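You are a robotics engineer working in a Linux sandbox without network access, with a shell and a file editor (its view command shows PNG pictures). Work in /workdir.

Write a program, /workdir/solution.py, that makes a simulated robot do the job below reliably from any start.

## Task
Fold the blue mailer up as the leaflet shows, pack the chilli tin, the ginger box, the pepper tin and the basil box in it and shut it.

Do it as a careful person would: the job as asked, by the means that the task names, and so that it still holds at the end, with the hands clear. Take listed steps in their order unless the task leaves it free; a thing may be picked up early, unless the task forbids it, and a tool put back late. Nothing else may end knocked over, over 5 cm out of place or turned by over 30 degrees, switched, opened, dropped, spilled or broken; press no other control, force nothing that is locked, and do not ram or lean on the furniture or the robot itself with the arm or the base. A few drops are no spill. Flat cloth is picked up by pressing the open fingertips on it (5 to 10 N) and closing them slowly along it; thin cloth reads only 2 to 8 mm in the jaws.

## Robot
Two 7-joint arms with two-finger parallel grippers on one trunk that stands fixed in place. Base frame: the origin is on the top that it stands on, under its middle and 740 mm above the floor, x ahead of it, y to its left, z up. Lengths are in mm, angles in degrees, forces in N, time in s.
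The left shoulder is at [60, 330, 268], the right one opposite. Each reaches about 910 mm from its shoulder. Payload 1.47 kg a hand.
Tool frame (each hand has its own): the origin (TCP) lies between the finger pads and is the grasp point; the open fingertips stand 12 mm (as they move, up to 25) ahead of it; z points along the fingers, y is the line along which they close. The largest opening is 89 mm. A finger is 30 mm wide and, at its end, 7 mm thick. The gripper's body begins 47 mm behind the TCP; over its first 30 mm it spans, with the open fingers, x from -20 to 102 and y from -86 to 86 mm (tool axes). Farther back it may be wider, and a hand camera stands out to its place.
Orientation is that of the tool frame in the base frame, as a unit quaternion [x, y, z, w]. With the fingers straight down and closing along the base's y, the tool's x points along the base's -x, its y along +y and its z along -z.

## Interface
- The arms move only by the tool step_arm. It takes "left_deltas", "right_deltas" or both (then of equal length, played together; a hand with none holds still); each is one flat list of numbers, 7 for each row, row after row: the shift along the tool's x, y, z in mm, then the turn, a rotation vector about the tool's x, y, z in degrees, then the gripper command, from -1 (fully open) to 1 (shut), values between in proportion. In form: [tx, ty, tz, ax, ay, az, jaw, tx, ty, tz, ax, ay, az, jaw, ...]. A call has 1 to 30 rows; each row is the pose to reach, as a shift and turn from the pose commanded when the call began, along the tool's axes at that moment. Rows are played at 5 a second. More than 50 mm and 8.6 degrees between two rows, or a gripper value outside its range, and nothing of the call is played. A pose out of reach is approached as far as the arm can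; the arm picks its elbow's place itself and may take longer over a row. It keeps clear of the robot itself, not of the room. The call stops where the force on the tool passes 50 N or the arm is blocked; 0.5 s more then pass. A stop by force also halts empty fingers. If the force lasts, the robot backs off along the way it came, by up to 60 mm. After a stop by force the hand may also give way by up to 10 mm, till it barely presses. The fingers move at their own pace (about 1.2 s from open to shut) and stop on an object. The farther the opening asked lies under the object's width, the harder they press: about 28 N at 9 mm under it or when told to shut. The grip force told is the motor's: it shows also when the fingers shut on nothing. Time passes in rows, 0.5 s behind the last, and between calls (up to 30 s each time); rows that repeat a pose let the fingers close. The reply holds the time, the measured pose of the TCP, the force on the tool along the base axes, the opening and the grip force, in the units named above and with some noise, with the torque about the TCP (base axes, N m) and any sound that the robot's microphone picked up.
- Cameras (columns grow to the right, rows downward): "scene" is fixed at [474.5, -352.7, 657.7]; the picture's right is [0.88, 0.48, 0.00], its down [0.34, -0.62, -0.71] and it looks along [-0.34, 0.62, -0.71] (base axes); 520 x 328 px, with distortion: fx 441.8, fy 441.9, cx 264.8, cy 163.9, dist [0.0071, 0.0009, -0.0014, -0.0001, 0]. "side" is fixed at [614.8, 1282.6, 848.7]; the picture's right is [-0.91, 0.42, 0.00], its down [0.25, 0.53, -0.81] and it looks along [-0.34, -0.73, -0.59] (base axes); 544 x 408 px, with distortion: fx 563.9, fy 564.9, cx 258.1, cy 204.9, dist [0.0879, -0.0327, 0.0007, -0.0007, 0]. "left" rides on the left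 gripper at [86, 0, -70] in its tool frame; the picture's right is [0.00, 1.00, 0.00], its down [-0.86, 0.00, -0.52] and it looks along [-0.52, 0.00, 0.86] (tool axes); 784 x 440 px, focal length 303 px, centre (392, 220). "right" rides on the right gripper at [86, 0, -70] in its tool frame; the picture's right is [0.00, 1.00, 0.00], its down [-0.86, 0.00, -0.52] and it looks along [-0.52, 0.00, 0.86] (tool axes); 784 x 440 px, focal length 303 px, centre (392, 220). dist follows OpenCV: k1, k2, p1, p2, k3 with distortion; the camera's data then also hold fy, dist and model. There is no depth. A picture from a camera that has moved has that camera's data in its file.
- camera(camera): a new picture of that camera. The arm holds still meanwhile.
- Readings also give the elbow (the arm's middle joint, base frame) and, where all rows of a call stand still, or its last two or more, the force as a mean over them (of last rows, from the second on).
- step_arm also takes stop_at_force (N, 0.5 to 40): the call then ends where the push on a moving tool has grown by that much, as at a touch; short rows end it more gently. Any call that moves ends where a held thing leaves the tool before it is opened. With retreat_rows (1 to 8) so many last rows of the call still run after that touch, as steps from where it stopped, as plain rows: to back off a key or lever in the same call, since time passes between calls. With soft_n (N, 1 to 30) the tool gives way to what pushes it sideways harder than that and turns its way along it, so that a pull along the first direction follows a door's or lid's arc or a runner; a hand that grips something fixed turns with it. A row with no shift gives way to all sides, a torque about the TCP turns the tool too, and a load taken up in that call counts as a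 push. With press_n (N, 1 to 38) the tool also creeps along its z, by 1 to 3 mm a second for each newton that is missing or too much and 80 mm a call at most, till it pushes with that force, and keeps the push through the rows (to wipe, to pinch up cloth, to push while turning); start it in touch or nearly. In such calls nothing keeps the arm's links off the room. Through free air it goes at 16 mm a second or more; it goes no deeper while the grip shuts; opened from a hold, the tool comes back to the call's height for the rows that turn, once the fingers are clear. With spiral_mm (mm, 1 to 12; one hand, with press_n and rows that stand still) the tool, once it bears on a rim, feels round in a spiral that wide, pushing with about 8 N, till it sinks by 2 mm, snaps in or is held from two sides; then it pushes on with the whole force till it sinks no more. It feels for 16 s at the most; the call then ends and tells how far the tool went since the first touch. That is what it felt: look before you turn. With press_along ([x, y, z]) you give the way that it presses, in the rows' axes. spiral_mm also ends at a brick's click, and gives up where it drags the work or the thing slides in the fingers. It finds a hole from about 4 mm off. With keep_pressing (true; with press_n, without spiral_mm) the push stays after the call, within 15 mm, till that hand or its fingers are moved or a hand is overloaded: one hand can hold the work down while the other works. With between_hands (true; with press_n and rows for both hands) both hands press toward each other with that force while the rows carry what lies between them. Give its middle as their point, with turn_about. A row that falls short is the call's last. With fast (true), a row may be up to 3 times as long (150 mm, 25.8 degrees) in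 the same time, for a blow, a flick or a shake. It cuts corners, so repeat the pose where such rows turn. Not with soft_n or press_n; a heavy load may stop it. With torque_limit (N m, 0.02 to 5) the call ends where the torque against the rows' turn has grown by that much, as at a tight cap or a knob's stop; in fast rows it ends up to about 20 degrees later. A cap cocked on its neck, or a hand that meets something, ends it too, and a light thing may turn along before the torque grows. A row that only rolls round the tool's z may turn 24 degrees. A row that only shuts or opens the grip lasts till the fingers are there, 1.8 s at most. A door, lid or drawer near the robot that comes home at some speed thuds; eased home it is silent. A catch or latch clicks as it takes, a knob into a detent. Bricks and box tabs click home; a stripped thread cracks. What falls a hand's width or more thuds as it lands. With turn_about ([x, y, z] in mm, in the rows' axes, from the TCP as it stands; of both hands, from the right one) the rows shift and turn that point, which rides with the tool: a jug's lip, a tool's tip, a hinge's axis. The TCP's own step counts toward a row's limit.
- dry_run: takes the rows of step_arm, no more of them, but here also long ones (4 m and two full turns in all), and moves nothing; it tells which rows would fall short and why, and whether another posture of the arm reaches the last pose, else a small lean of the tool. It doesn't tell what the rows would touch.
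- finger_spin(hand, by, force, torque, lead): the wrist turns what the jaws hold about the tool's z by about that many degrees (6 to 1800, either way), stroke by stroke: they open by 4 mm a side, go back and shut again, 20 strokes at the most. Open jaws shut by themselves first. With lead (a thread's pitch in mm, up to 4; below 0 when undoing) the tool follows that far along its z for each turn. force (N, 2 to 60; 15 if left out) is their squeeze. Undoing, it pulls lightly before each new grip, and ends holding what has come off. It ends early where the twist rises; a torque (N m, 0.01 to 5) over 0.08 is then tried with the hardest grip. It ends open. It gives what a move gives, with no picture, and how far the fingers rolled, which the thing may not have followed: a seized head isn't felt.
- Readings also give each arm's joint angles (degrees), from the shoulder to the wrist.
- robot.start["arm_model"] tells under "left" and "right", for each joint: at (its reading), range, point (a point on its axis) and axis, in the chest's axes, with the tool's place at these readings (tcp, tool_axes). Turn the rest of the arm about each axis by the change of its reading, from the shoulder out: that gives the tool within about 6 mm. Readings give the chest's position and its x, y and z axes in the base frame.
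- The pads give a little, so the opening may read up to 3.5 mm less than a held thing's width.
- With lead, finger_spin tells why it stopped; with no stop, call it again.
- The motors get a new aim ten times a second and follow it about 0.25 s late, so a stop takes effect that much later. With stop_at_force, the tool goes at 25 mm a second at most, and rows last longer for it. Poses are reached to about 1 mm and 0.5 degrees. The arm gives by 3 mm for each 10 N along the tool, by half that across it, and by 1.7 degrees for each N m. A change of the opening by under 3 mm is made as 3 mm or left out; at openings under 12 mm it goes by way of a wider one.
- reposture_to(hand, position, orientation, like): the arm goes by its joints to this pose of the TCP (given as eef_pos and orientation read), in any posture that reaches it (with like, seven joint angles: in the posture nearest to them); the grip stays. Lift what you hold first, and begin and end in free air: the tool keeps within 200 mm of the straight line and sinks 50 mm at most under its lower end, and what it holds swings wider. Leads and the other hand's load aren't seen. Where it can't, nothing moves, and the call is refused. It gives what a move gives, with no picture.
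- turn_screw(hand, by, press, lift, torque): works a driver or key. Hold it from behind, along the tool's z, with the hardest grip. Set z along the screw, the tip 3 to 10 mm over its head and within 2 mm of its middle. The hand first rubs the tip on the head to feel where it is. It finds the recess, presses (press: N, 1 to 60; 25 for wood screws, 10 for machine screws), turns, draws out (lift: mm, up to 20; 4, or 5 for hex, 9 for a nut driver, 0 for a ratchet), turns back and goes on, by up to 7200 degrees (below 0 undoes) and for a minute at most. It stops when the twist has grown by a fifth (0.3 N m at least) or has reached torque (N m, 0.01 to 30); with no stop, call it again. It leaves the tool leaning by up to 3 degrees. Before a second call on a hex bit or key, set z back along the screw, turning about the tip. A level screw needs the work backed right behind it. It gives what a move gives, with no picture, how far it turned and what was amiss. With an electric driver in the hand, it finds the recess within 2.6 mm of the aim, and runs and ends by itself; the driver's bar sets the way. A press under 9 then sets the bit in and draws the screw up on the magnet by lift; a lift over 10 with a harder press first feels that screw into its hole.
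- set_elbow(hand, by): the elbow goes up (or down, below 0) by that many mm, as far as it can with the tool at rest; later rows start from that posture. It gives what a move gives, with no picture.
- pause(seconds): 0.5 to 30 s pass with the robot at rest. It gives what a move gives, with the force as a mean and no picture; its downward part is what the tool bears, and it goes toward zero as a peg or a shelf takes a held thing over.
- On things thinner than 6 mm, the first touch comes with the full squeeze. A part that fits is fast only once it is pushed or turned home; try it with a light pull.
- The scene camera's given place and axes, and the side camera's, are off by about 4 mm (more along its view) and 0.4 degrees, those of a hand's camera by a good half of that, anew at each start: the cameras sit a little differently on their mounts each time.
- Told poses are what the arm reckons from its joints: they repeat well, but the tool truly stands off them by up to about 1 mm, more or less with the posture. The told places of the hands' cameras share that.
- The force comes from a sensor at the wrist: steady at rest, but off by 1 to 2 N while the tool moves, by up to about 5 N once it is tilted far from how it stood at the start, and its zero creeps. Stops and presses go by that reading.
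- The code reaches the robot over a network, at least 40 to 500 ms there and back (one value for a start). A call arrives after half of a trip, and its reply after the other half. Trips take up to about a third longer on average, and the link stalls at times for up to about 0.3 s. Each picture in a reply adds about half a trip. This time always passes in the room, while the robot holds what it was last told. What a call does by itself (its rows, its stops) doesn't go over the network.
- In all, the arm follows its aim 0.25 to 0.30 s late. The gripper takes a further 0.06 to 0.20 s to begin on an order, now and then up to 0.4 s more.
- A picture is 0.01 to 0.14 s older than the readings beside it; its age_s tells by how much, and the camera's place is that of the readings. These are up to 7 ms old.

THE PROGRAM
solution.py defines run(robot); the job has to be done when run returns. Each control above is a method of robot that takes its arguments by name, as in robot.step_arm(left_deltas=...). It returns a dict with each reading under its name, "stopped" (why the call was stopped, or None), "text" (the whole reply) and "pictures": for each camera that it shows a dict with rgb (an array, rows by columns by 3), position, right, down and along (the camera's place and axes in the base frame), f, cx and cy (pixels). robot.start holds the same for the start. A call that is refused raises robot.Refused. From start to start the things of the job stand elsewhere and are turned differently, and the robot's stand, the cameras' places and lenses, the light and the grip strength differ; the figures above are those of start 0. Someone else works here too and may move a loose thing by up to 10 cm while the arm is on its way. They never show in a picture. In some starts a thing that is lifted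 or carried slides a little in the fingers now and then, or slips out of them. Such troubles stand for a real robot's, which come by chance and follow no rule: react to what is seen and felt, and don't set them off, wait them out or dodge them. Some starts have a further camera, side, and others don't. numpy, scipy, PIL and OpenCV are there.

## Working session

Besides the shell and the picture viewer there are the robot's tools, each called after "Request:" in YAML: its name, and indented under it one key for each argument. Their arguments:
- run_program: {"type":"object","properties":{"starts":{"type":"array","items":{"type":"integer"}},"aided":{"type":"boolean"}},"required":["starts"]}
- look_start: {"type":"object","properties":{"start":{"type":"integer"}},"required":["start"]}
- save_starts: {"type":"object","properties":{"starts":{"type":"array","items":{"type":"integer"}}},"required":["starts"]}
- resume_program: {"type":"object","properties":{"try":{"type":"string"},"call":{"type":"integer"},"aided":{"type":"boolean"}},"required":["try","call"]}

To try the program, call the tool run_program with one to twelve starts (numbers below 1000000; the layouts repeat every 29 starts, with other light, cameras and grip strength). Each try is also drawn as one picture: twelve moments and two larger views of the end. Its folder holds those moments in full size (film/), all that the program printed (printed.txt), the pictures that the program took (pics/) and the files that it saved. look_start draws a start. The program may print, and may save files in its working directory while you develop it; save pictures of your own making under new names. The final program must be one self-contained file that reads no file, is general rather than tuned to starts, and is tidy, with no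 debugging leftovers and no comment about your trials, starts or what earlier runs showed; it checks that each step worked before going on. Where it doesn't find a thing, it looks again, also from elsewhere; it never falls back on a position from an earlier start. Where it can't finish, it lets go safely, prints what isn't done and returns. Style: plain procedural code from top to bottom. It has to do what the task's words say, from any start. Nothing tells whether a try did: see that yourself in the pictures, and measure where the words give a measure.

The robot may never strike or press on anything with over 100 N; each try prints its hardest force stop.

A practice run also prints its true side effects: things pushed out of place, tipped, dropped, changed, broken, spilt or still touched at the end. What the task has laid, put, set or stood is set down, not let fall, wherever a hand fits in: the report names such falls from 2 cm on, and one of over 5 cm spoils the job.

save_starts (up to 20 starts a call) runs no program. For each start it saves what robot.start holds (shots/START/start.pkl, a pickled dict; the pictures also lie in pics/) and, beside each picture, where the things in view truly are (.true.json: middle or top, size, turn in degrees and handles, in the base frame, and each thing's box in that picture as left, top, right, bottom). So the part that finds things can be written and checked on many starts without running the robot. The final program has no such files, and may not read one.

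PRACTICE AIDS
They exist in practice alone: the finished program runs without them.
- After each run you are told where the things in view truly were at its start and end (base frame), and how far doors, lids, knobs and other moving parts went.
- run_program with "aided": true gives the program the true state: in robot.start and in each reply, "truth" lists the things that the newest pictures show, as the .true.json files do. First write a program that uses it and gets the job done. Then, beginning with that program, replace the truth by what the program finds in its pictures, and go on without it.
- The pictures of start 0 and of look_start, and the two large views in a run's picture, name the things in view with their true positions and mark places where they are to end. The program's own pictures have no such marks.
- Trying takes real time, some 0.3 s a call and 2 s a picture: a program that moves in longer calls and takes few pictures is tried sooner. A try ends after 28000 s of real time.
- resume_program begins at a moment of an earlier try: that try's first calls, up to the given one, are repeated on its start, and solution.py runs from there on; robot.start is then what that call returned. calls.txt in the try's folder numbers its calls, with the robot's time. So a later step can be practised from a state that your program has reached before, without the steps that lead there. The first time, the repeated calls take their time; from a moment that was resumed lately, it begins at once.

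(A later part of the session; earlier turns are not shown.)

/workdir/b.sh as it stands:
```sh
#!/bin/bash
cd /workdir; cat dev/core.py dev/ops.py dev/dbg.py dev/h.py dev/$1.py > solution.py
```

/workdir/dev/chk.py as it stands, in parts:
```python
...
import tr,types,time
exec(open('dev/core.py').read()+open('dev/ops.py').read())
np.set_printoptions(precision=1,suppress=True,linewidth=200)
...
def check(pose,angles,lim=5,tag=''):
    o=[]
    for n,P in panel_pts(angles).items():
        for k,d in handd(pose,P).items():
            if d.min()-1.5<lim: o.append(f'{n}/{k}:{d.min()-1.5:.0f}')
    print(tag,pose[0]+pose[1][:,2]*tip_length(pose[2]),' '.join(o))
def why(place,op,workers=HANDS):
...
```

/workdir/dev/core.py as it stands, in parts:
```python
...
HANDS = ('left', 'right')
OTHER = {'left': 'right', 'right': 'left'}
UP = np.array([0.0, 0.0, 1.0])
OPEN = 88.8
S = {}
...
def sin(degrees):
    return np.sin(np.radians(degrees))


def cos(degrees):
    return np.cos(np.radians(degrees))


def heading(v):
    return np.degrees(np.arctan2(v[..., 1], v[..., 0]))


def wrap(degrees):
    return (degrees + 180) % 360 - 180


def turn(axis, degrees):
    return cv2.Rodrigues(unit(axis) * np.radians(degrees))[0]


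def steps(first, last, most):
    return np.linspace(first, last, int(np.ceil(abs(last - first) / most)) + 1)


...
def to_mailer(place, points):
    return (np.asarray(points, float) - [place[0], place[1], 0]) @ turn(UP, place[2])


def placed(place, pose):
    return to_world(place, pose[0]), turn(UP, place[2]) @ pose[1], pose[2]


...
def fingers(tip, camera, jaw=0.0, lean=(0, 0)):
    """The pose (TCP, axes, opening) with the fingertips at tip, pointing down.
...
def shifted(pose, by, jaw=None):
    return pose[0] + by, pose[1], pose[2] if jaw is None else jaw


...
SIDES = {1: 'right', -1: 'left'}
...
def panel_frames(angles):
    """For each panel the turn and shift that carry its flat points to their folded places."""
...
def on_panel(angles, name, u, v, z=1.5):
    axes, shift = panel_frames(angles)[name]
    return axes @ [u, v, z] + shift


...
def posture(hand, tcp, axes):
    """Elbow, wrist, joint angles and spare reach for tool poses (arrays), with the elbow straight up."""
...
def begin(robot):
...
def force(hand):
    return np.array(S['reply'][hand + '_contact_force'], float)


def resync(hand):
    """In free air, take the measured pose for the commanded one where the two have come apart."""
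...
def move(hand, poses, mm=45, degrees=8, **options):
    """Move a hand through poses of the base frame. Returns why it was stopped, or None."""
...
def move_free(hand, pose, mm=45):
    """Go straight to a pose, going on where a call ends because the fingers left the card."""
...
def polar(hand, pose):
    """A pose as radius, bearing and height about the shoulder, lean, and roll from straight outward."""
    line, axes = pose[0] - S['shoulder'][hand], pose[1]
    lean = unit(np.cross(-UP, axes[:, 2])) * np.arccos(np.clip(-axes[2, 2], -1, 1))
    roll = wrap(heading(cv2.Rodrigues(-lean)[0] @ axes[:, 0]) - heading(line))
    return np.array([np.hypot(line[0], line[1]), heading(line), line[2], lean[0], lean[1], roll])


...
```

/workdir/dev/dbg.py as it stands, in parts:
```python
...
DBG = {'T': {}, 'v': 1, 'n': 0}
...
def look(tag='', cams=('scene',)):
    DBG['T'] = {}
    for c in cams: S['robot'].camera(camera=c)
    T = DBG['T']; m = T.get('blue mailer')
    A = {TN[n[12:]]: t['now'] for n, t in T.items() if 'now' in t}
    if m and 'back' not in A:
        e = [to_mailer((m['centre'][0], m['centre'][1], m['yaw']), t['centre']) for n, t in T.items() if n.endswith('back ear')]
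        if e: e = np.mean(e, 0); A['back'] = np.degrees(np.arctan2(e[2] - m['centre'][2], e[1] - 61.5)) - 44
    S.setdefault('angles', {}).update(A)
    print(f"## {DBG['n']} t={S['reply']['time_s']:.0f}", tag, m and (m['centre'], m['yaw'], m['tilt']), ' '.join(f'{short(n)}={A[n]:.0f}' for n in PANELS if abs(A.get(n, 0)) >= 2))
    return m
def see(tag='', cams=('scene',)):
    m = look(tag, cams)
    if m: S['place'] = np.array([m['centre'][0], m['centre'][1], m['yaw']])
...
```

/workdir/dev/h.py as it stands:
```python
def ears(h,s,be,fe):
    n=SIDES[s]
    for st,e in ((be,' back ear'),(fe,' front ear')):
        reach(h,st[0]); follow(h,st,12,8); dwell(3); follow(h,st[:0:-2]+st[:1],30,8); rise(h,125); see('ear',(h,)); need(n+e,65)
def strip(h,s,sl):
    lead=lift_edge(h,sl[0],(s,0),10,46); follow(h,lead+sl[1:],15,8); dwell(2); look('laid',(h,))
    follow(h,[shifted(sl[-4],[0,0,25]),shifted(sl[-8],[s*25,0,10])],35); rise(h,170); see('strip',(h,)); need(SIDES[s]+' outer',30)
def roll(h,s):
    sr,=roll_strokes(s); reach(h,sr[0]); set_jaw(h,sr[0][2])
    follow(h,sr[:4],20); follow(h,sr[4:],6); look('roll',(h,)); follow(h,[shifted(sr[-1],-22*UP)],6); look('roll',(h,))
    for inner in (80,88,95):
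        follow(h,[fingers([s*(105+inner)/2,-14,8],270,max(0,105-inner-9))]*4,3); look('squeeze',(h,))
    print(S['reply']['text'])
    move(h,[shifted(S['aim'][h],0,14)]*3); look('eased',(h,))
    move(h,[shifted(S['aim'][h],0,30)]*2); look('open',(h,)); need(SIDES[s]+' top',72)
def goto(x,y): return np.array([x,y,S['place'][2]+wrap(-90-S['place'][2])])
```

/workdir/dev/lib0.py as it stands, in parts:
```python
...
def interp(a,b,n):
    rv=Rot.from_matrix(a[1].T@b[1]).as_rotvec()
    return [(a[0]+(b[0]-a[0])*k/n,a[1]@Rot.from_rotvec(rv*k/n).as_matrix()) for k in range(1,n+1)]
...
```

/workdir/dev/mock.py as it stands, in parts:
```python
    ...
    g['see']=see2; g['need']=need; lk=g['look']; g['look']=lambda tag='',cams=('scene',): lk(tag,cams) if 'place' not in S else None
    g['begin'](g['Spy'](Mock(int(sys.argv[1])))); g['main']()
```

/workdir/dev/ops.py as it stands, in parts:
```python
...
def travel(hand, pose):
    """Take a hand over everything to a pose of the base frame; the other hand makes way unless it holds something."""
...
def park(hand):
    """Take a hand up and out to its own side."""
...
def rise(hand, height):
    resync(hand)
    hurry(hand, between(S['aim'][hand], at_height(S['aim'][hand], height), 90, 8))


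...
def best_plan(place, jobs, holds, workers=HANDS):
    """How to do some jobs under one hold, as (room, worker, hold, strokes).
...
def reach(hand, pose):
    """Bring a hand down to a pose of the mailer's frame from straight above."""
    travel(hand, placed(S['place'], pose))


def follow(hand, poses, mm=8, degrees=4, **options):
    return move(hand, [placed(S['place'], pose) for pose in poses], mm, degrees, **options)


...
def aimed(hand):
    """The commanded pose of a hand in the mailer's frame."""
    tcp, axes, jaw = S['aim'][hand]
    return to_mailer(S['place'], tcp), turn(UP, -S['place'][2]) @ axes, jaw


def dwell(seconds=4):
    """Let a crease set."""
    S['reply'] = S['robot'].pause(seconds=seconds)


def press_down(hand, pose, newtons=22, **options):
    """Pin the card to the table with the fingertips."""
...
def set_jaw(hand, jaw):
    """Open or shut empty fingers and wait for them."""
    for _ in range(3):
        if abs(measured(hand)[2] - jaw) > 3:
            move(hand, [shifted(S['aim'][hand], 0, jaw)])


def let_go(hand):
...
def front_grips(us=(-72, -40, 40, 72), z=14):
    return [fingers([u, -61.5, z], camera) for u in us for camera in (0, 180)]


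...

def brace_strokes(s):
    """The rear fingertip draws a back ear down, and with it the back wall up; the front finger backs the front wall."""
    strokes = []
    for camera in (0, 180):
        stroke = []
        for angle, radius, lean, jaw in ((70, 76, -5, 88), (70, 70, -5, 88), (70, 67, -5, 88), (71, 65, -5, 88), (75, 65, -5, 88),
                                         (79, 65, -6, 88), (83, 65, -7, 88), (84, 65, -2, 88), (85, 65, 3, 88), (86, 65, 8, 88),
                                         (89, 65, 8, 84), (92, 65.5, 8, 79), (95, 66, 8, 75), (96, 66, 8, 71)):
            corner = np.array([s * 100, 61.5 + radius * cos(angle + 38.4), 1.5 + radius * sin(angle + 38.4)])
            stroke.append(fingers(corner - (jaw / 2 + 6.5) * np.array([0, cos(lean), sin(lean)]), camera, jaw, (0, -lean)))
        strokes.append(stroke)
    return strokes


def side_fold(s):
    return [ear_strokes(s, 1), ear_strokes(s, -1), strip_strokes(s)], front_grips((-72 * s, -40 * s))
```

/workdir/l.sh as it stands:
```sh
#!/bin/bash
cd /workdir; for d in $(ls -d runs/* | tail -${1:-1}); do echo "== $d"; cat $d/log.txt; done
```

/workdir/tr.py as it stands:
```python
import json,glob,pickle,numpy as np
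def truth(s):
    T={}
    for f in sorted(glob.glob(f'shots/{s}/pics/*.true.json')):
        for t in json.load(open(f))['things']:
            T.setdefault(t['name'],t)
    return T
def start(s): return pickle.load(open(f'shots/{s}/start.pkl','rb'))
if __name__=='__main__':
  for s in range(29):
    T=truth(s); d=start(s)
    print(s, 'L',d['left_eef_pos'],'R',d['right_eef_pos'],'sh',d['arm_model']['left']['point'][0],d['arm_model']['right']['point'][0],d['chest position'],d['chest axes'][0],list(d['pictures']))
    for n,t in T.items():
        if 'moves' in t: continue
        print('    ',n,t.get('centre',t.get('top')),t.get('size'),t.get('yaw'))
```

```bash
cd /workdir; ./l.sh | cut -c1-190 | tail -n +23 | grep -v '^left_\|^right_\|^chest'
```

```text
  #23 t=311 r tip [114.  -14.1  98.2] F [ 0.9 -0.2 -0.1] oF [-0.5 -0.1 13.5] op 48.0 0.0  
  #24 t=315 r tip [ 89.6 -13.6  31.4] F [-0.9 -0.4  2.7] oF [-0.2  0.2 13.1] op 30.1 1.0  
## 25 t=315 roll ([333.0, 47.0, 2.0], -90.0, 0) back=91 rfe=90 rbe=90 ro=90 rt=100 ri=46 lfe=88 lbe=83
  #26 t=317 r tip [ 90.3 -14.4   8.8] F [-2.2 -0.8  1.9] oF [-0.2  0.2 12.9] op 30.4 1.4  
## 27 t=317 roll ([333.0, 47.0, 2.0], -90.0, 0) back=91 rfe=90 rbe=90 ro=90 rt=99 ri=60 lfe=88 lbe=83
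  #28 t=320 r tip [ 93.2 -14.1   9.1] F [ 2.2 -1.9  4.5] oF [-0.2  0.4 12.8] op 23.7 13.5  
## 29 t=320 squeeze ([333.0, 47.0, 2.0], -90.0, 0) back=90 rfe=90 rbe=90 ro=89 rt=86 ri=80 lfe=88 lbe=83
  #30 t=322 r tip [ 98.5 -14.1   9.4] F [ 3.8 -0.9  6.6] oF [-0.5  0.4 12.5] op 12.2 8.6  
## 31 t=322 squeeze ([333.0, 47.0, 2.0], -90.0, 0) back=90 rfe=90 rbe=90 ro=90 rt=70 ri=108 lfe=88 lbe=83
  #32 t=324 r tip [ 99.8 -13.9   9.2] F [ 0.3 -2.2  5.9] oF [-0.6  0.3 12.6] op 9.3 23.1  
## 33 t=324 squeeze ([333.0, 47.0, 2.0], -90.0, 0) back=90 rfe=90 rbe=90 ro=90 rt=70 ri=110 lfe=88 lbe=83
time_s: 324.3
right joints allow a turn about the tool's z of: [310.0, -40.0]
head pan, tilt: [25.5, 61.2]
  #34 t=327 r tip [ 99.8 -13.7   9. ] F [ 0.2 -0.3 -0.3] oF [-0.8  0.3 12.6] op 14.4 0.0  
## 35 t=327 eased ([333.0, 47.0, 2.0], -90.0, 0) back=90 rfe=90 rbe=90 ro=90 rt=76 ri=104 lfe=88 lbe=83
  #36 t=329 r tip [ 99.8 -13.8   9.3] F [-0.1 -0.1 -0.4] oF [-0.7  0.3 12.4] op 30.4 0.0  
## 37 t=329 open ([333.0, 47.0, 2.0], -90.0, 0) back=90 rfe=90 rbe=90 ro=90 rt=76 ri=103 lfe=88 lbe=83
## 38 t=329 end ([333.0, 47.0, 2.0], -90.0, 0) front=89 back=89 rfe=90 ro=90 rt=76 ri=103 lfe=88 lbe=83
  #39 t=332 r tip [ 99.7 -13.8   9.2] F [-0.  -0.2 -0.3] oF [-0.8  0.5 12.2] op 9.3 22.6  
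  #40 t=333 l tip [-102.9    4.8   58.9] F [-0.9  0.4 -0.6] oF [ 0.1 -0.2 -0.3] op 19.5 0.2  
  #41 t=334 l tip [-102.     4.7   99.3] F [-0.6  0.6  0.3] oF [-0.  -0.1 -0.3] op 19.5 0.1  
  #42 t=336 l tip [-314.4   85.8  145. ] F [-0.6  0.9 -0.4] oF [-0.1 -0.2 -0.4] op 19.5 0.0  
## 44 t=336 clamped ([333.0, 47.0, 2.0], -90.0, 0) front=84 back=90 rfe=90 ro=90 rt=77 ri=103 lfe=85
  #45 t=339 r tip [195.7 -16.7   9.2] F [-0.9  0.5  2.4] oF [-0.2  1.  -0.3] op 9.3 22.9  
## 46 t=339 carried ([330.0, -49.0, 2.0], -90.0, 0) front=84 back=90 rfe=90 ro=90 rt=77 ri=103 lfe=85 lbe=80
side 23.382477590715343
  #47 t=342 l tip [-254.7   -9.9   21.6] F [-0.6  0.4 -0.3] oF [-0.3 -0.9  4.5] op 0.0 18.3  
  #48 t=344 l tip [-254.4   -9.9   -0.4] F [-0.9  0.8  0.8] oF [ 0.5 -0.3 -0.6] op 0.0 18.9 stopped in row 9 (left hand): force 
  #49 t=350 l tip [-229.3   -9.7   44.7] F [-5.7  1.1  1.8] oF [ 6.  -0.   2.2] op 0.0 16.5  
## 50 t=350 bite ([330.0, -52.0, 2.0], -90.0, 0) front=84 back=89 rfe=90 ro=90 rt=77 ri=103 lt=27 li=17
  #52 t=354 l tip [-261.6  -10.1   44.4] F [-0.3  0.8 -0.1] oF [ 0.2 -0.6  0. ] op 0.0 18.7  
## 53 t=354 rel ([330.0, -49.0, 2.0], -90.0, 0) front=84 back=89 rfe=90 ro=90 rt=77 ri=103 lt=10 li=4
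  #54 t=361 l tip [-70.5  -9.3  74.8] F [-0.6  0.5  1.8] oF [ 0.7 -0.4 -0.3] op 0.0 16.6  
## 56 t=363 laid ([330.0, -49.0, 2.0], -90.0, 0) back=86 rfe=90 rbe=90 ro=90 rt=78 ri=103 lfe=90 lbe=90 lo=90 lt=65 li=16
  #57 t=365 l tip [-143.7  -10.   111.6] F [-0.6  0.9  0.5] oF [ 0.3  0.1 -0.4] op 0.0 17.1  
  #58 t=366 l tip [-143.    -9.9  145. ] F [-0.1  0.9 -0.6] oF [ 0.3 -0.3 -0.4] op 0.0 18.5  
## 59 t=366 strip ([330.0, -49.0, 2.0], -90.0, 0) front=84 back=87 rfe=90 ro=90 rt=78 ri=103 lt=34 li=6
  #60 t=368 l tip [-143.2   -9.2  205. ] F [-0.7  1.  -0.7] oF [ 0.5 -0.4 -0.2] op 0.0 18.9  
  #61 t=374 l tip [-213.7  -14.   205. ] F [-0.7  0.7 -0.1] oF [ 0.4 -0.2 -0.3] op 0.0 18.8  
  #62 t=375 l tip [-214.9  -14.5   88. ] F [-0.5  0.5 -0.7] oF [ 0.3 -0.3 -0.2] op 48.3 0.0  
  #63 t=378 l tip [-113.9  -13.8   97.9] F [-1.3  0.9  0.2] oF [ 0.8 -0.7  0.2] op 48.3 0.1  
  #64 t=382 l tip [-90.7 -13.5  31.1] F [0.3 1.  2.3] oF [-1.  -0.5 -0.3] op 30.7 0.9  
## 65 t=382 roll ([330.0, -49.0, 2.0], -90.0, 0) back=85 rfe=90 rbe=90 ro=90 rt=78 ri=103 lfe=90 lbe=89 lo=89 lt=90 li=57
  #66 t=384 l tip [-90.9 -13.9   7.6] F [0.6 0.3 0.7] oF [-0.9 -0.3 -0.5] op 30.7 0.4  
## 67 t=384 roll ([330.0, -49.0, 2.0], -90.0, 0) back=85 rfe=90 rbe=90 ro=90 rt=78 ri=103 lfe=90 lbe=89 lo=89 lt=90 li=70
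  #68 t=386 l tip [-93.3 -14.2   7.9] F [-3.2  0.2  0.8] oF [ 3.  -0.3  0.1] op 20.8 9.9  
## 69 t=386 squeeze ([330.0, -50.0, 2.0], -90.0, 0) back=85 rfe=90 rbe=90 ro=90 rt=78 ri=103 lfe=89 lbe=90 lo=89 lt=79 li=90
  #70 t=389 l tip [-98.1 -14.1   8.3] F [-4.9  0.1  3.3] oF [ 3.4 -0.2 -0.1] op 12.2 6.7  
## 71 t=389 squeeze ([330.0, -50.0, 2.0], -90.0, 0) back=85 rfe=90 rbe=90 ro=90 rt=78 ri=103 lfe=90 lbe=90 lo=90 lt=70 li=108
  #72 t=391 l tip [-99.8 -14.2   8.5] F [-1.8  1.   3.1] oF [ 2.2 -0.  -0.5] op 9.3 18.2  
## 73 t=391 squeeze ([330.0, -49.0, 2.0], -90.0, 0) back=85 rfe=90 rbe=90 ro=90 rt=78 ri=103 lfe=90 lbe=90 lo=90 lt=70 li=110
time_s: 391.1
left joints allow a turn about the tool's z of: [40.0, -310.0]
head pan, tilt: [25.5, 61.2]
  #74 t=393 l tip [-99.6 -14.1   7. ] F [-0.4  0.5 -0.1] oF [ 0.1 -0.3 -0.6] op 14.4 0.1  
## 75 t=393 eased ([330.0, -49.0, 2.0], -90.0, 0) back=85 rfe=90 rbe=90 ro=90 rt=78 ri=103 lfe=90 lbe=90 lo=90 lt=73 li=106
  #76 t=395 l tip [-99.6 -14.1   7.4] F [-0.5  0.6  0. ] oF [ 0.6 -0.4 -0.4] op 30.4 0.0  
## 77 t=395 open ([330.0, -49.0, 2.0], -90.0, 0) back=85 rfe=90 rbe=90 ro=90 rt=78 ri=103 lfe=90 lbe=90 lo=90 lt=73 li=106
  #78 t=397 r tip [100.4 -13.8   9.9] F [ 0.4 -0.1 -0.4] oF [-0.6  0.7 -0.2] op 40.3 0.0  
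  #79 t=398 l tip [-99.5 -13.9 144.7] F [-0.8  0.9  0.2] oF [ 0.3 -0.3 -0.4] op 30.4 0.0  
  #80 t=399 r tip [100.5 -13.9 145.5] F [-0.1 -0.3 -0.4] oF [-0.9  0.9  0.2] op 40.3 0.1  
## 82 t=399 top ([330.0, -50.0, 2.0], -90.0, 0) rfe=90 ro=90 rt=78 ri=101 lfe=90 lo=90 lt=74 li=106
  #83 t=401 l tip [-99.8 -14.7 203.8] F [-0.7  0.7  0.1] oF [-0.2 -0.3 -0.7] op 30.4 0.1  
  #84 t=403 l tip [-411.2   88.4  204.4] F [-1.   0.3  0. ] oF [ 0.1 -0.2 -0.5] op 30.4 0.1  
  #85 t=404 l tip [-410.4   88.9  145.1] F [-0.9  0.4 -0.6] oF [-0.  -0.3 -0.7] op 30.4 0.1  
  #86 t=407 r tip [311.   88.7 145.9] F [ 0.2 -0.4 -0.7] oF [-1.   0.5 -0.5] op 40.3 0.2  
## 88 t=407 done ([330.0, -50.0, 2.0], -90.0, 0) back=85 rfe=90 rbe=90 ro=90 rt=78 ri=101
end 88 407.0 [-3.1, -17.0, -1.8, 144.4, -0.8, 52.5, -129.4] [10.3, -17.6, -14.5, 144.3, -5.6, 52.9, -125.1]
```

```bash
cd /workdir && python - <<'EOF'
s=open('dev/ops.py').read()
a=s.index('def brace_strokes'); b=s.index('def side_fold')
s=s[:a]+'''def brace_strokes(s):
    """The rear fingertip draws a back ear down, and so the back wall up, till the front fingertip is on the front ear."""
    points = [[s * 102, 45 + radius * cos(angle + 40), 0.9 + radius * sin(angle + 40)]
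              for angle, radius in ((70, 80), (70, 71), (70, 68), (71, 66.5), (75, 66.5), (80, 66.5), (85, 66.5), (88, 66.5))]
    return [[fingers(point, camera, 20, (0, -2)) for point in points] for camera in (0, 180)]


def wing_strokes(s, last=135):
    strokes = []
    for camera in (90 - 90 * s, 270 + 45 * s):
        stroke, axes = [], turn(UP, camera)
        for angle in steps(0, last, 8):
            along, out = np.array([s * cos(angle), -sin(angle), 0]), np.array([s * sin(angle), cos(angle), 0])
            lean = s * np.interp(angle, [60, 110], [12, 0]), -np.interp(angle, [20, 90, 140], [0, 10, 15])
            corner = axes @ ([15, 12, 0] * np.tanh((4 * out + along * (angle < 20)) @ axes))
            stroke.append(fingers(on_panel(S['angles'], 'lid', s * 92, 168) + 41 * along + 1.5 * out + corner, camera, 0.0, lean))
        strokes.append([shifted(stroke[0], by) for by in ([s * 20, 25, 0], [0, 18, 0])] + stroke)
    return strokes


def flap_strokes(last=95):
    """Poses of fingers that pinch the flap and tip it forward about its crease."""
    frames = [panel_frames(dict(S['angles'], flap=angle))['flap'] for angle in steps(0, last, 6)]
    return [[(axes @ [u, 283, 1.5] + shift, axes @ np.array([[way, 0, 0], [0, 0, -1.0], [0, way, 0]]), 0.0) for axes, shift in frames]
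            for u in (-58, 58) for way in (-1, 1)]


def rim_holds(sides=(-1, 1), vs=(-35, -10)):
    """Shut fingertips on top of a side wall, clear of the lid."""
    return [fingers([s * 112, v, 64], 90 - 90 * s, 0.0, (s * 12, 0)) for s in sides for v in vs]


def shut_strokes(us=(-10, 10), flap=102):
    """The front fingertip leads the flap in behind the front wall; the rear one then bears on the lid."""
    strokes = []
    states = [(0, a) for a in steps(36, flap, 8)] + [(a, flap) for a in steps(5, 70, 5)]
    for u in us:
        points = [on_panel(dict(back=86, lid=lid, flap=angle), 'flap', u, 286, 0) + [0, 44 + 6 * (lid + angle < 90), 0] for lid, angle in states]
        points += [points[-1] * [1, 1, 0] + [0, -3, 67]]
        strokes += [[fingers(point, camera, 88) for point in points] for camera in (0, 180)]
    return strokes


def slot(u, v, jaw):
    """The grip on a spice, across its length, as it lies on the mailer's floor."""
    return fingers([u, v - 6, 14], 270, jaw, (0, -8))


'''+s[b:]
open('dev/ops.py','w').write(s)
EOF
cat > c4.py <<'EOF'
exec(open('dev/chk.py').read())
begin(types.SimpleNamespace(start=tr.start(2)))
A=dict(front=84,back=86)
for n in('left','right'): A.update({n+' front ear':90,n+' back ear':90,n+' outer':90,n+' top':77,n+' inner':103})
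S['angles']=A
for st in wing_strokes(1):
    print('wing')
    for p,a in list(zip(st,np.r_[0,0,steps(0,135,8)]))[::3]+[(st[-1],135)]: check(p,{**A,'right wing':a},5,round(a))
B={**A,'right wing':88,'left wing':88}
st=shut_strokes()[3]; states = [(0, a) for a in steps(36, 102, 8)] + [(a, 102) for a in steps(5, 70, 5)]+[(93,88)]
print('shut')
for p,(l,f) in list(zip(st,states))[::2]+list(zip(st,states))[-2:]:
    check(p,{**B,'lid':l,'flap':f},4,(round(l),round(f))); 
for l in (0,30,60,90): check(rim_holds()[2],{**B,'lid':l,'flap':102},6,'rim')
for u,v,j in ((33,30,76),(33,-22,76),(-34,30,80),(-34,-22,80)): check(slot(u,v,j),A,6,'slot')
for y in (-50,0,50):
  for x in (300,350):
    pl=np.array([x,y,-90.]); print(pl)
    print('  wing',why(pl,([wing_strokes(-1),flap_strokes()],front_grips((72,40))),['left']))
    print('  shut',why(pl,([shut_strokes()],rim_holds((1,))),['left']))
print(tr.truth(2)['chilli tin'],tr.truth(2)['ginger box'])
EOF
python c4.py
```

```text
wing
0 [164.4 107.4 107.7] 
8 [146.5  76.7 107.7] right wing/finger:-2 right wing/link:-4
32 [142.2  60.6 107.7] right wing/tip:5 right wing/finger:-0 right wing/link:-1
56 [131.4  47.7 107.7] right wing/tip:3 right wing/finger:1 right wing/link:3
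79 [116.   36.4 107.7] right wing/tip:1 right wing/finger:-0 right wing/link:4
103 [ 99.1  20.  107.7] right wing/tip:1 right wing/finger:0 right wing/link:3
127 [ 83.4  23.5 107.7] right wing/tip:4 right wing/finger:1 right wing/link:5
135 [ 79.   27.  107.7] right wing/tip:4 right wing/finger:2 right wing/link:5
wing
0 [151.2 114.2 107.7] 
8 [131.5  83.  107.7] right wing/tip:4 right wing/finger:-2 right wing/link:-7
32 [128.4  64.8 107.7] right wing/tip:4 right wing/finger:-1 right wing/link:-7
56 [131.5  37.8 107.7] right wing/tip:5 right wing/finger:-0 right wing/link:-3
79 [119.8  27.  107.7] right wing/tip:5 right wing/finger:0 right wing/link:1
103 [102.9  26.3 107.7] right wing/tip:3 right wing/finger:1 right wing/link:3
127 [ 83.4  29.  107.7] right wing/tip:1 right wing/finger:1
135 [ 74.7  28.3 107.7] right wing/tip:0 right wing/finger:2
shut
(0, 36) [ 10.  103.2 220. ] flap/tip:-0 flap/finger:-1
(0, 51) [ 10.   94.7 213.5] flap/tip:-0 flap/finger:2
(0, 65) [ 10.   88.1 205. ] flap/tip:-0
(0, 80) [ 10.   83.8 195.2] flap/tip:-0
(0, 95) [ 10.   76.2 184.6] flap/tip:-0
(5, 102) [ 10.   66.5 175.8] flap/tip:0
(15, 102) [ 10.   47.8 166.6] flap/tip:0
(25, 102) [ 10.   31.  154.3] flap/tip:0
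(35, 102) [ 10.   16.5 139.2] flap/tip:-0
(45, 102) [ 10.    4.9 121.9] flap/tip:-0
(55, 102) [ 10.   -3.5 102.8] flap/tip:0
(65, 102) [10.  -8.4 82.5] lid/tip:-0 flap/tip:-0 flap/finger:3
(93, 88) [ 10.  -12.6  67. ] lid/tip:1 flap/tip:1
(70, 102) [10.  -9.6 72.1] lid/tip:-4 lid/finger:1 flap/tip:0 flap/finger:2
(93, 88) [ 10.  -12.6  67. ] lid/tip:1 flap/tip:1
rim [112. -35.  64.] right front ear/tip:2 right outer/tip:-0 right top/tip:-0 right inner/tip:-0
rim [112. -35.  64.] right front ear/tip:2 right outer/tip:-0 right top/tip:-0 right inner/tip:-0
rim [112. -35.  64.] right front ear/tip:2 right wing/tip:2 right wing/finger:4 right outer/tip:-0 right top/tip:-0 right inner/tip:-0
rim [112. -35.  64.] lid/tip:5 right front ear/tip:2 right wing/tip:4 right outer/tip:-0 right top/tip:-0 right inner/tip:-0
slot [33. 24. 14.] lid/bbox:1 right top/link:-0 right inner/link:-0
slot [ 33. -28.  14.] right front ear/link:5 right top/link:-0 right inner/link:-0
slot [-34.  24.  14.] lid/bbox:1 left back ear/link:6 left outer/link:3 left top/link:-2 left inner/link:-2
slot [-34. -28.  14.] left front ear/link:2 left outer/link:3 left top/link:-2 left inner/link:-2
[300. -50. -90.]
  wing -31 l hold [ 72.  -61.5] 0{}
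      st [-169.6  107.4] 180 {'j7': 21} gap 53 [19, 8, 11]
      st [-58.  77.] 0 {'obs': 5} gap -34 [14, 9, 11]
  shut 9 l hold [117.2 -10. ] 0{'j4': 23, 'col': 18}
      st [-10.  103.2] 180 {} gap 21 [22, 8, 8]
[350. -50. -90.]
  wing -31 l hold [ 72.  -61.5] 0{}
      st [-169.6  107.4] 180 {} gap 53 [19, 8, 11]
      st [-58.  77.] 0 {} gap -34 [14, 9, 11]
  shut 17 l hold [117.2 -35. ] 0{}
      st [-10.  103.2] 180 {} gap 25 [24, 8, 8]
[300.   0. -90.]
  wing -31 l hold [ 72.  -61.5] 180{}
      st [-169.6  107.4] 180 {} gap 37 [19, 3, 9]
      st [-58.  77.] 0 {'obs': 20} gap -34 [14, 9, 11]
  shut 15 l hold [117.2 -10. ] 0{}
      st [-10.  103.2] 180 {} gap 21 [22, 8, 8]
[350.   0. -90.]
  wing -31 l hold [ 72.  -61.5] 180{}
      st [-169.6  107.4] 180 {} gap 37 [19, 3, 9]
      st [-58.  77.] 0 {} gap -34 [14, 9, 11]
  shut 20 l hold [117.2 -35. ] 0{}
      st [-10.  103.2] 180 {} gap 25 [24, 8, 8]
[300.  50. -90.]
  wing -31 l hold [ 72.  -61.5] 180{}
      st [-169.6  107.4] 180 {'j2': 21} gap 37 [19, 3, 9]
      st [-58.  77.] 0 {'j4': 14, 'j2': 2, 'col': 4} gap -34 [14, 9, 11]
  shut 19 l hold [117.2 -35. ] 0{}
      st [-10.  103.2] 180 {} gap 25 [24, 8, 8]
[350.  50. -90.]
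  wing -31 l hold [ 72.  -61.5] 180{}
      st [-169.6  107.4] 180 {} gap 37 [19, 3, 9]
      st [-58.  77.] 0 {'j5': 24, 'col': 24} gap -34 [14, 9, 11]
  shut 21 l hold [117.2 -35. ] 0{}
      st [-10.  103.2] 180 {} gap 25 [24, 8, 8]
{'name': 'chilli tin', 'centre': [126.0, 580.0, 15.0], 'size': [70.0, 48.0, 22.0], 'yaw': -92.0, 'tilt': 0, 'foot_top_z': [4.0, 26.0], 'box': [220, 164, 295, 211]} {'name': 'ginger box', 'centre': [206.0, 577.0, 15.0], 'size': [75.0, 48.0, 22.0], 'yaw': -92.0, 'tilt': 0, 'foot_top_z': [4.0, 26.0], 'box': [234, 224, 306, 266]}
```

```bash
cd /workdir && sed -i "s/'lid', s \* 92, 168)/'lid', s * 92, 182)/; s/\[0, -3, 67\]\]/[0, -10, 67]]/" dev/ops.py && cat > c5.py <<'EOF'
exec(open('dev/chk.py').read())
begin(types.SimpleNamespace(start=tr.start(2)))
A=dict(front=84,back=86)
S['angles']=A
clamp=[fingers([100,v,20],270) for v in (-35,-10)]
for last in (95,80):
 for y in (-100,-50,0,50):
  for x in (340,):
    pl=np.array([x,y,-90.]); print(pl,last)
    for k in (0,1,2):
        st=flap_strokes(last)[k]; ps=[placed(pl,p) for p in (st[0],st[-1])]
        j=posture('left',np.array([p[0] for p in ps]),np.array([p[1] for p in ps]))[2]
        print('  ',k,why(pl,([[st]],front_grips((72,))+clamp),['left']).replace('\n',''),j[:,4:].round().ravel())
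EOF
python c5.py
```

```text
[ 340. -100.  -90.] 95
   0 -191 l hold [100. -35.] -90{'j7': 23}      st [-58.  77.] 180 {'j7': -3} gap 46 [8, 8, 13] [   3.   68.  134. -100.   87. -131.]
   1 -8 l hold [100. -10.] -90{'j7': 21}      st [-58.  77.] 0 {} gap -9 [9, 9, 12] [   3.   68.  -46. -100.   87.   49.]
   2 -195 l hold [100. -10.] -90{'j7': 21}      st [58. 77.] 180 {'j7': -2} gap -69 [7, 8, 13] [   3.   75.  142.  -97.   86. -138.]
[340. -50. -90.] 95
   0 -189 l hold [100. -35.] -90{}      st [-58.  77.] 180 {'j7': -4} gap 46 [8, 8, 13] [   3.   67.  130. -102.   87. -128.]
   1 -8 l hold [100. -10.] -90{}      st [-58.  77.] 0 {} gap -9 [9, 9, 12] [   3.   67.  -50. -102.   87.   52.]
   2 -194 l hold [100. -10.] -90{}      st [58. 77.] 180 {'j7': -2} gap -69 [7, 8, 13] [   3.   71.  139.  -98.   86. -135.]
[340.   0. -90.] 95
   0 -191 l hold [100. -35.] -90{}      st [-58.  77.] 180 {'j7': -1} gap 46 [8, 8, 13] [   2.   66.  125. -105.   87. -126.]
   1 -8 l hold [100. -10.] -90{}      st [-58.  77.] 0 {} gap -9 [9, 9, 12] [   2.   66.  -55. -105.   87.   54.]
   2 -192 l hold [100. -10.] -90{}      st [58. 77.] 180 {'j7': -3} gap -69 [7, 8, 13] [   3.   69.  135. -100.   87. -132.]
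[340.  50. -90.] 95
   0 -196 l hold [100. -35.] -90{}      st [-58.  77.] 180 {'j4': 22, 'j7': -4, 'j2': 23, 'col': 19} gap 46 [8, 8, 13] [   2.   66.  120. -109.   87. -124.]
   1 -8 l hold [100. -10.] -90{}      st [-58.  77.] 0 {'j4': 22, 'j2': 23, 'col': 19} gap -9 [9, 9, 12] [   2.   66.  -60. -109.   87.   56.]
   2 -189 l hold [100. -10.] -90{}      st [58. 77.] 180 {'j7': -5} gap -69 [7, 8, 13] [   3.   67.  131. -102.   87. -129.]
[ 340. -100.  -90.] 80
   0 -204 l hold [100. -35.] -90{'j7': 23}      st [-58.  77.] 180 {'j7': -4} gap 46 [8, 8, 13] [   3.   68.  134.  -89.   69. -142.]
   1 -9 l hold [100. -10.] -90{'j7': 21}      st [-58.  77.] 0 {} gap -9 [9, 9, 12] [  3.  68. -46. -89.  69.  38.]
   2 -203 l hold [100. -10.] -90{'j7': 21}      st [58. 77.] 180 {'j7': -3} gap -70 [7, 8, 13] [   3.   75.  142.  -85.   71. -147.]
[340. -50. -90.] 80
   0 -202 l hold [100. -35.] -90{}      st [-58.  77.] 180 {'j7': -2} gap 46 [8, 8, 13] [   3.   67.  130.  -92.   67. -140.]
   1 -8 l hold [100. -10.] -90{}      st [-58.  77.] 0 {} gap -9 [9, 9, 12] [  3.  67. -50. -92.  67.  40.]
   2 -204 l hold [100. -10.] -90{}      st [58. 77.] 180 {'j7': -4} gap -70 [7, 8, 13] [   3.   71.  139.  -86.   70. -144.]
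[340.   0. -90.] 80
   0 -197 l hold [100. -35.] -90{}      st [-58.  77.] 180 {'j7': -4} gap 46 [8, 8, 13] [   2.   66.  125.  -95.   66. -140.]
   1 -8 l hold [100. -10.] -90{}      st [-58.  77.] 0 {} gap -9 [9, 9, 12] [  2.  66. -55. -95.  66.  40.]
   2 -205 l hold [100. -10.] -90{}      st [58. 77.] 180 {'j7': -5} gap -70 [7, 8, 13] [   3.   69.  135.  -88.   69. -142.]
[340.  50. -90.] 80
   0 -190 l hold [100. -35.] -90{}      st [-58.  77.] 180 {'j4': 23, 'j7': 0, 'j2': 23, 'col': 20} gap 46 [8, 8, 13] [   2.   66.  120.  -99.   62. -140.]
   1 -9 l hold [100. -10.] -90{}      st [-58.  77.] 0 {'j4': 23, 'j2': 23, 'col': 20} gap -9 [9, 9, 12] [  2.  66. -60. -99.  62.  40.]
   2 -203 l hold [100. -10.] -90{}      st [58. 77.] 180 {'j7': -3} gap -70 [7, 8, 13] [   3.   67.  131.  -91.   68. -141.]
```

```bash
cd /workdir && python - <<'EOF'
s=open('dev/ops.py').read()
a=s.index('def slot'); b=s.index('def side_fold')
s=s[:a]+'''def spice_grip(length):
    """The grip across a spice's length, in a frame under its middle; the hand leans away from the lid."""
    return fingers([0, -6, 11], 270, length, (0, -9))


def slot(u, v, length, tilt=0):
    """That grip at a place on the mailer's floor, tilted about the spice's right end to clear the left wall."""
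    tcp, axes, jaw = spice_grip(length)
    tip, end = turn([0, 1, 0], tilt), np.array([length / 2, 0, 0])
    return tip @ (tcp - end) + end + [u, v, 3], tip @ axes, jaw


'''+s[b:]
s=s.replace('for u in (-58, 58) for way','for u in (-62, 62) for way')
open('dev/ops.py','w').write(s)
EOF
cat >> dev/h.py <<'EOF'
def pack(h):
    for name,u,v,tilt in (('ginger box',25,30,0),('basil box',25,-22,0),('chilli tin',-39,30,5),('pepper tin',-39,-22,5)):
        see('next',('scene','side')); t=DBG['T'][name]; n=t['size'][0]
        g=max((shifted(placed((t['centre'][0],t['centre'][1],t['yaw']+a),spice_grip(n)),4*UP) for a in (0,180)),key=lambda p:-abs(polar(h,p)[5]-polar(h,placed(S['place'],slot(u,v,n)))[5]))
        travel(h,shifted(g,25*UP,OPEN)); set_jaw(h,OPEN); resync(h); f0=force(h)
        move(h,[shifted(g,0,OPEN)]*2+[shifted(g,0,n-14)]*3,13); move(h,[shifted(g,30*UP,n-14)]*4); print('weight',force(h)-f0)
        p=shifted(slot(u,v,n,tilt),0,n-14); reach(h,shifted(p,70*UP)); resync(h); follow(h,[shifted(p,26*UP)],25); follow(h,[shifted(p,-UP)],5,stop_at_force=5); look('set',(h,))
        move(h,[shifted(S['aim'][h],0,n+4)]*2); move_free(h,shifted(S['aim'][h],14*UP),7)
        if name=='basil box':
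            P=lambda u,v,z:fingers([u,v,z],270,0.0,(0,-9))
            follow(h,[P(0,-22,34)]); set_jaw(h,0)
            follow(h,[P(-32,-22,34),P(-32,-22,18),P(-22,-22,18)]+[P(u,-22,18) for u in (-14,-6,2,6,6)]+[P(-32,-22,18),P(-32,26,18),P(-22,26,18)]+[P(u,26,18) for u in (-14,-6,2,6,6,-5)],25); look('pushed',(h,))
        rise(h,170); look('out',(h,))
        for k,t in DBG['T'].items():
            if k.split()[-1] in('box','tin'): print('   ',k,to_mailer(S['place'],t['centre']),wrap(t['yaw']-S['place'][2]),t['tilt'])
def wing(s,last):
    room,h,g,(st,)=best_plan(S['place'],[wing_strokes(s,last)],rim_holds((-s,)),[SIDES[s]]); print('wing',room)
    press_down(OTHER[h],g,22); see('held',(OTHER[h],))
    reach(h,st[0]); set_jaw(h,0); follow(h,st[:10],12,8); look('half',(h,'scene')); follow(h,st[10:],12,8); dwell(2); look('pushed',(h,'scene')); follow(h,st[:0:-2]+st[:1],30,8); see('wing',(h,'scene'))
def flap(h,last):
    room,h,g,(st,)=best_plan(S['place'],[flap_strokes(last)],[aimed(OTHER[h])],[h]); print('flap',room)
    reach(h,shifted(st[0],50*UP,50)); set_jaw(h,50); resync(h); follow(h,[shifted(st[0],0,50)]+[st[0]]*3,20); look('pinched',(h,'scene'))
    follow(h,st[:8],20,6.5); look('half',(h,'scene')); follow(h,st[8:],20,6.5); dwell(2); look('tilted',(h,'scene'))
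    k=int(len(st)*.58); follow(h,st[:k-1:-1],20,8); set_jaw(h,40); move_free(h,shifted(S['aim'][h],-70*S['aim'][h][1][:,2])); see('flap',(h,'scene'))
def shut(h,phi=102):
    room,h,g,(st,)=best_plan(S['place'],[shut_strokes(flap=phi)],[aimed(OTHER[h])],[h]); print('shut',room)
    reach(h,shifted(st[0],25*UP)); set_jaw(h,88); resync(h)
    for a,b in ((0,10),(10,18),(18,21),(21,22),(22,24),(24,99)):
        follow(h,st[a:b],8); look('shut',(h,'scene'))
    u=st[0][0][0]; c=heading(st[0][1][:,0])
    follow(h,[fingers([u,-80,66.5],c,88)],10); look('slid',(h,'scene'))
    move(h,[S['aim'][h]]*5,press_n=12); look('pressed',(h,'scene'))
    rise(h,150); look('up',(h,'scene')); let_go(OTHER[h]); rise(OTHER[h],150); park(h); park(OTHER[h]); dwell(5); look('end',('scene','side'))
EOF
cat > dev/m7.py <<'EOF'
def main():
    R,L='right','left'; S['angles'].update({n+' '+k:a for n in HANDS for k,a in (('outer',90),('top',77),('inner',103),('front ear',90),('back ear',90))},front=84,back=86)
    see('start',('scene','side')); DBG['v']=2
    pack(L); wing(1,135); let_go(L); wing(-1,125); flap(L,95); shut(L)
EOF
./b.sh m7; sed -i "s/^    g\['begin'\]/    if len(sys.argv)>2: g['S']['x']=1; b=g['begin']; g['begin']=lambda r:(b(r),lk(),S.update(place=np.array(eval(sys.argv[2]),float)))\n    g['begin']/" dev/mock.py; python dev/mock.py 2 330,-50,-90 | grep -v '^  #'
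```

```text
## 1 t=0  ([296.0, 37.0, 2.0], 117.0, 0) back=-44
## start 0 0.6
## next 0 0.6
weight [0. 0. 0.]
    chilli tin [-630. -204.   15.] -2.0 0
    ginger box [-627. -124.   15.] -2.0 0
    pepper tin [-625.  -44.   15.] -2.0 0
    basil box [-622.   36.   15.] -2.0 0
## next 22 1.1
weight [0. 0. 0.]
    chilli tin [-630. -204.   15.] -2.0 0
    ginger box [-627. -124.   15.] -2.0 0
    pepper tin [-625.  -44.   15.] -2.0 0
    basil box [-622.   36.   15.] -2.0 0
## next 48 1.2
   route -10 [array([352.1, -45. , 295. ]), array([135. , 579.7, 295. ])]
weight [0. 0. 0.]
   route -1 [array([135. , 579.7, 295. ]), array([160.9, 665.9, 295. ]), array([409.1, -82.5, 295. ]), array([351. , -13.8, 295. ])]
    chilli tin [-630. -204.   15.] -2.0 0
    ginger box [-627. -124.   15.] -2.0 0
    pepper tin [-625.  -44.   15.] -2.0 0
    basil box [-622.   36.   15.] -2.0 0
## next 73 2.3
weight [0. 0. 0.]
    chilli tin [-630. -204.   15.] -2.0 0
    ginger box [-627. -124.   15.] -2.0 0
    pepper tin [-625.  -44.   15.] -2.0 0
    basil box [-622.   36.   15.] -2.0 0
wing 32.42130420386271
## held 101 2.4
## wing 116 2.5
wing 23.044546226081536
## held 122 2.5
## wing 136 2.5
flap 14.04462458047005
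## flap 154 2.6
shut 15.65860403703884
```

```bash
cd /workdir && sed -i "s/if n.endswith('back ear')\]/if n.endswith('back ear') and t['now'] > 60]/" dev/dbg.py && ./b.sh m7; tail -2 runs/030_start89/calls.txt
```

```text
213 407.2 s camera
214 407.6 s camera
```

Request:
resume_program:
  try: "030_start89"
  call: 212
  aided: true

```text
start 89: the program ran to its end; ended at 643 s after 164 calls; force stops 3, the hardest at 62 N; side effects: none; picture: runs/031_start89/film.png
truly, at the start (base frame, mm): blue mailer middle [296.0, 37.0, 2.0], turned 117.0 degrees; chilli tin middle [126.0, 580.0, 15.0], turned -92.0 degrees; blue mailer inside top [292.0, 35.0, 3.0], turned 117.0 degrees; ginger box middle [206.0, 577.0, 15.0], turned -92.0 degrees; pepper tin middle [286.0, 575.0, 15.0], turned -92.0 degrees; basil box middle [366.0, 572.0, 15.0], turned -92.0 degrees; blue mailer left front ear middle [435.0, -35.0, 2.0], turned to -0.0 degrees (shut 90.0, open 0.0); blue mailer front wall middle [378.0, 79.0, 2.0], turned to 0.0 degrees (shut 90.0, open 0.0); blue mailer left outer wall middle [357.0, -84.0, 2.0], turned to 0.0 degrees (shut 90.0, open 0.0); blue mailer left wall top middle [373.0, -115.0, 2.0], turned to 0.0 degrees (shut 90.0, open 0.0); blue checked towel middle [-27.0, 793.0, 16.0], its own corners [[108.0, 782.0, 1.0], [63.0, 856.0, 5.0], [-166.0, 781.0, 3.0], [-64.0, 656.0, 1.0]], 30% lying open; blue mailer left inner wall middle [388.0, -145.0, 2.0], turned to 0.0 degrees (shut 90.0, open 0.0); blue mailer right front ear middle [320.0, 192.0, 2.0], turned to -0.0 degrees (shut 90.0, open 0.0); green napkin middle [253.0, 786.0, 18.0], its own corners [[283.0, 770.0, 1.0], [293.0, 891.0, 10.0], [157.0, 781.0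, 51.0], [183.0, 709.0, 1.0]], 30% lying open; blue mailer left back ear middle [272.0, -118.0, 2.0], turned to 0.0 degrees (shut 90.0, open 0.0); blue mailer back wall middle [213.0, -5.0, 2.0], turned to -0.0 degrees (shut 90.0, open 0.0)
truly, at the end (base frame, mm): blue mailer middle [327.0, -84.0, 2.0], turned -56.0 degrees; chilli tin middle [328.0, -37.0, 14.0], turned 122.0 degrees; blue mailer inside top [330.0, -82.0, 3.0], turned -56.0 degrees; ginger box middle [371.0, -112.0, 14.0], turned 124.0 degrees; pepper tin middle [284.0, -65.0, 14.0], turned 122.0 degrees; basil box middle [329.0, -139.0, 14.0], turned 124.0 degrees; blue mailer right lid wing middle [409.0, -157.0, 119.0], turned to 50.5 degrees (shut 90.0, open 0.0); blue mailer right wall top middle [383.0, -167.0, 64.0], turned to 94.9 degrees (shut 90.0, open 0.0); blue mailer right outer wall middle [384.0, -170.0, 33.0], turned to 89.6 degrees (shut 90.0, open 0.0); blue mailer right inner wall middle [381.0, -164.0, 33.0], turned to 85.0 degrees (shut 90.0, open 0.0); blue mailer tuck flap middle [329.0, -82.0, 189.0], turned to 58.0 degrees (shut 90.0, open 0.0); blue mailer lid middle [364.0, -59.0, 123.0], turned to 13.4 degrees (shut 90.0, open 0.0); blue mailer front wall middle [275.0, -119.0, 33.0], turned to 89.2 degrees (shut 90.0, open 0.0); white parts tray middle [246.0, 576.0, 6.0], turned -92.0 degrees; blue mailer back wall middle [377.0, -50.0, 33.0], turned to 91.2 degrees (shut 90.0, open 0.0); blue mailer left lid wing middle [299.0, 36.0, 123.0], turned to 1.2 degrees (shut 90.0, open 0.0)
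truly, parts that move: blue mailer left front ear turns from 90 (shut) to 0 (open) degrees: -0 at the start, -0 to 91 on the way, 89.5 at the end; blue mailer front wall turns from 90 (shut) to 0 (open) degrees: 0 at the start, 0 to 89.5 on the way, 89.2 at the end; blue mailer left outer wall turns from 90 (shut) to 0 (open) degrees: 0 at the start, 0 to 90.5 on the way, 89.5 at the end; blue mailer left wall top turns from 90 (shut) to 0 (open) degrees: 0 at the start, 0 to 90.2 on the way, 89 at the end; blue mailer left inner wall turns from 90 (shut) to 0 (open) degrees: 0 at the start, 0 to 109.6 on the way, 89.4 at the end; blue mailer right front ear turns from 90 (shut) to 0 (open) degrees: -0 at the start, -0 to 90 on the way, 89.5 at the end; blue mailer left back ear turns from 90 (shut) to 0 (open) degrees: 0 at the start, 0 to 90 on the way, 89.5 at the end; blue mailer back wall turns from 90 (shut) to 0 (open) degrees: -0 at the start, -0 to 91.8 on the way, 91.2 at the end
```

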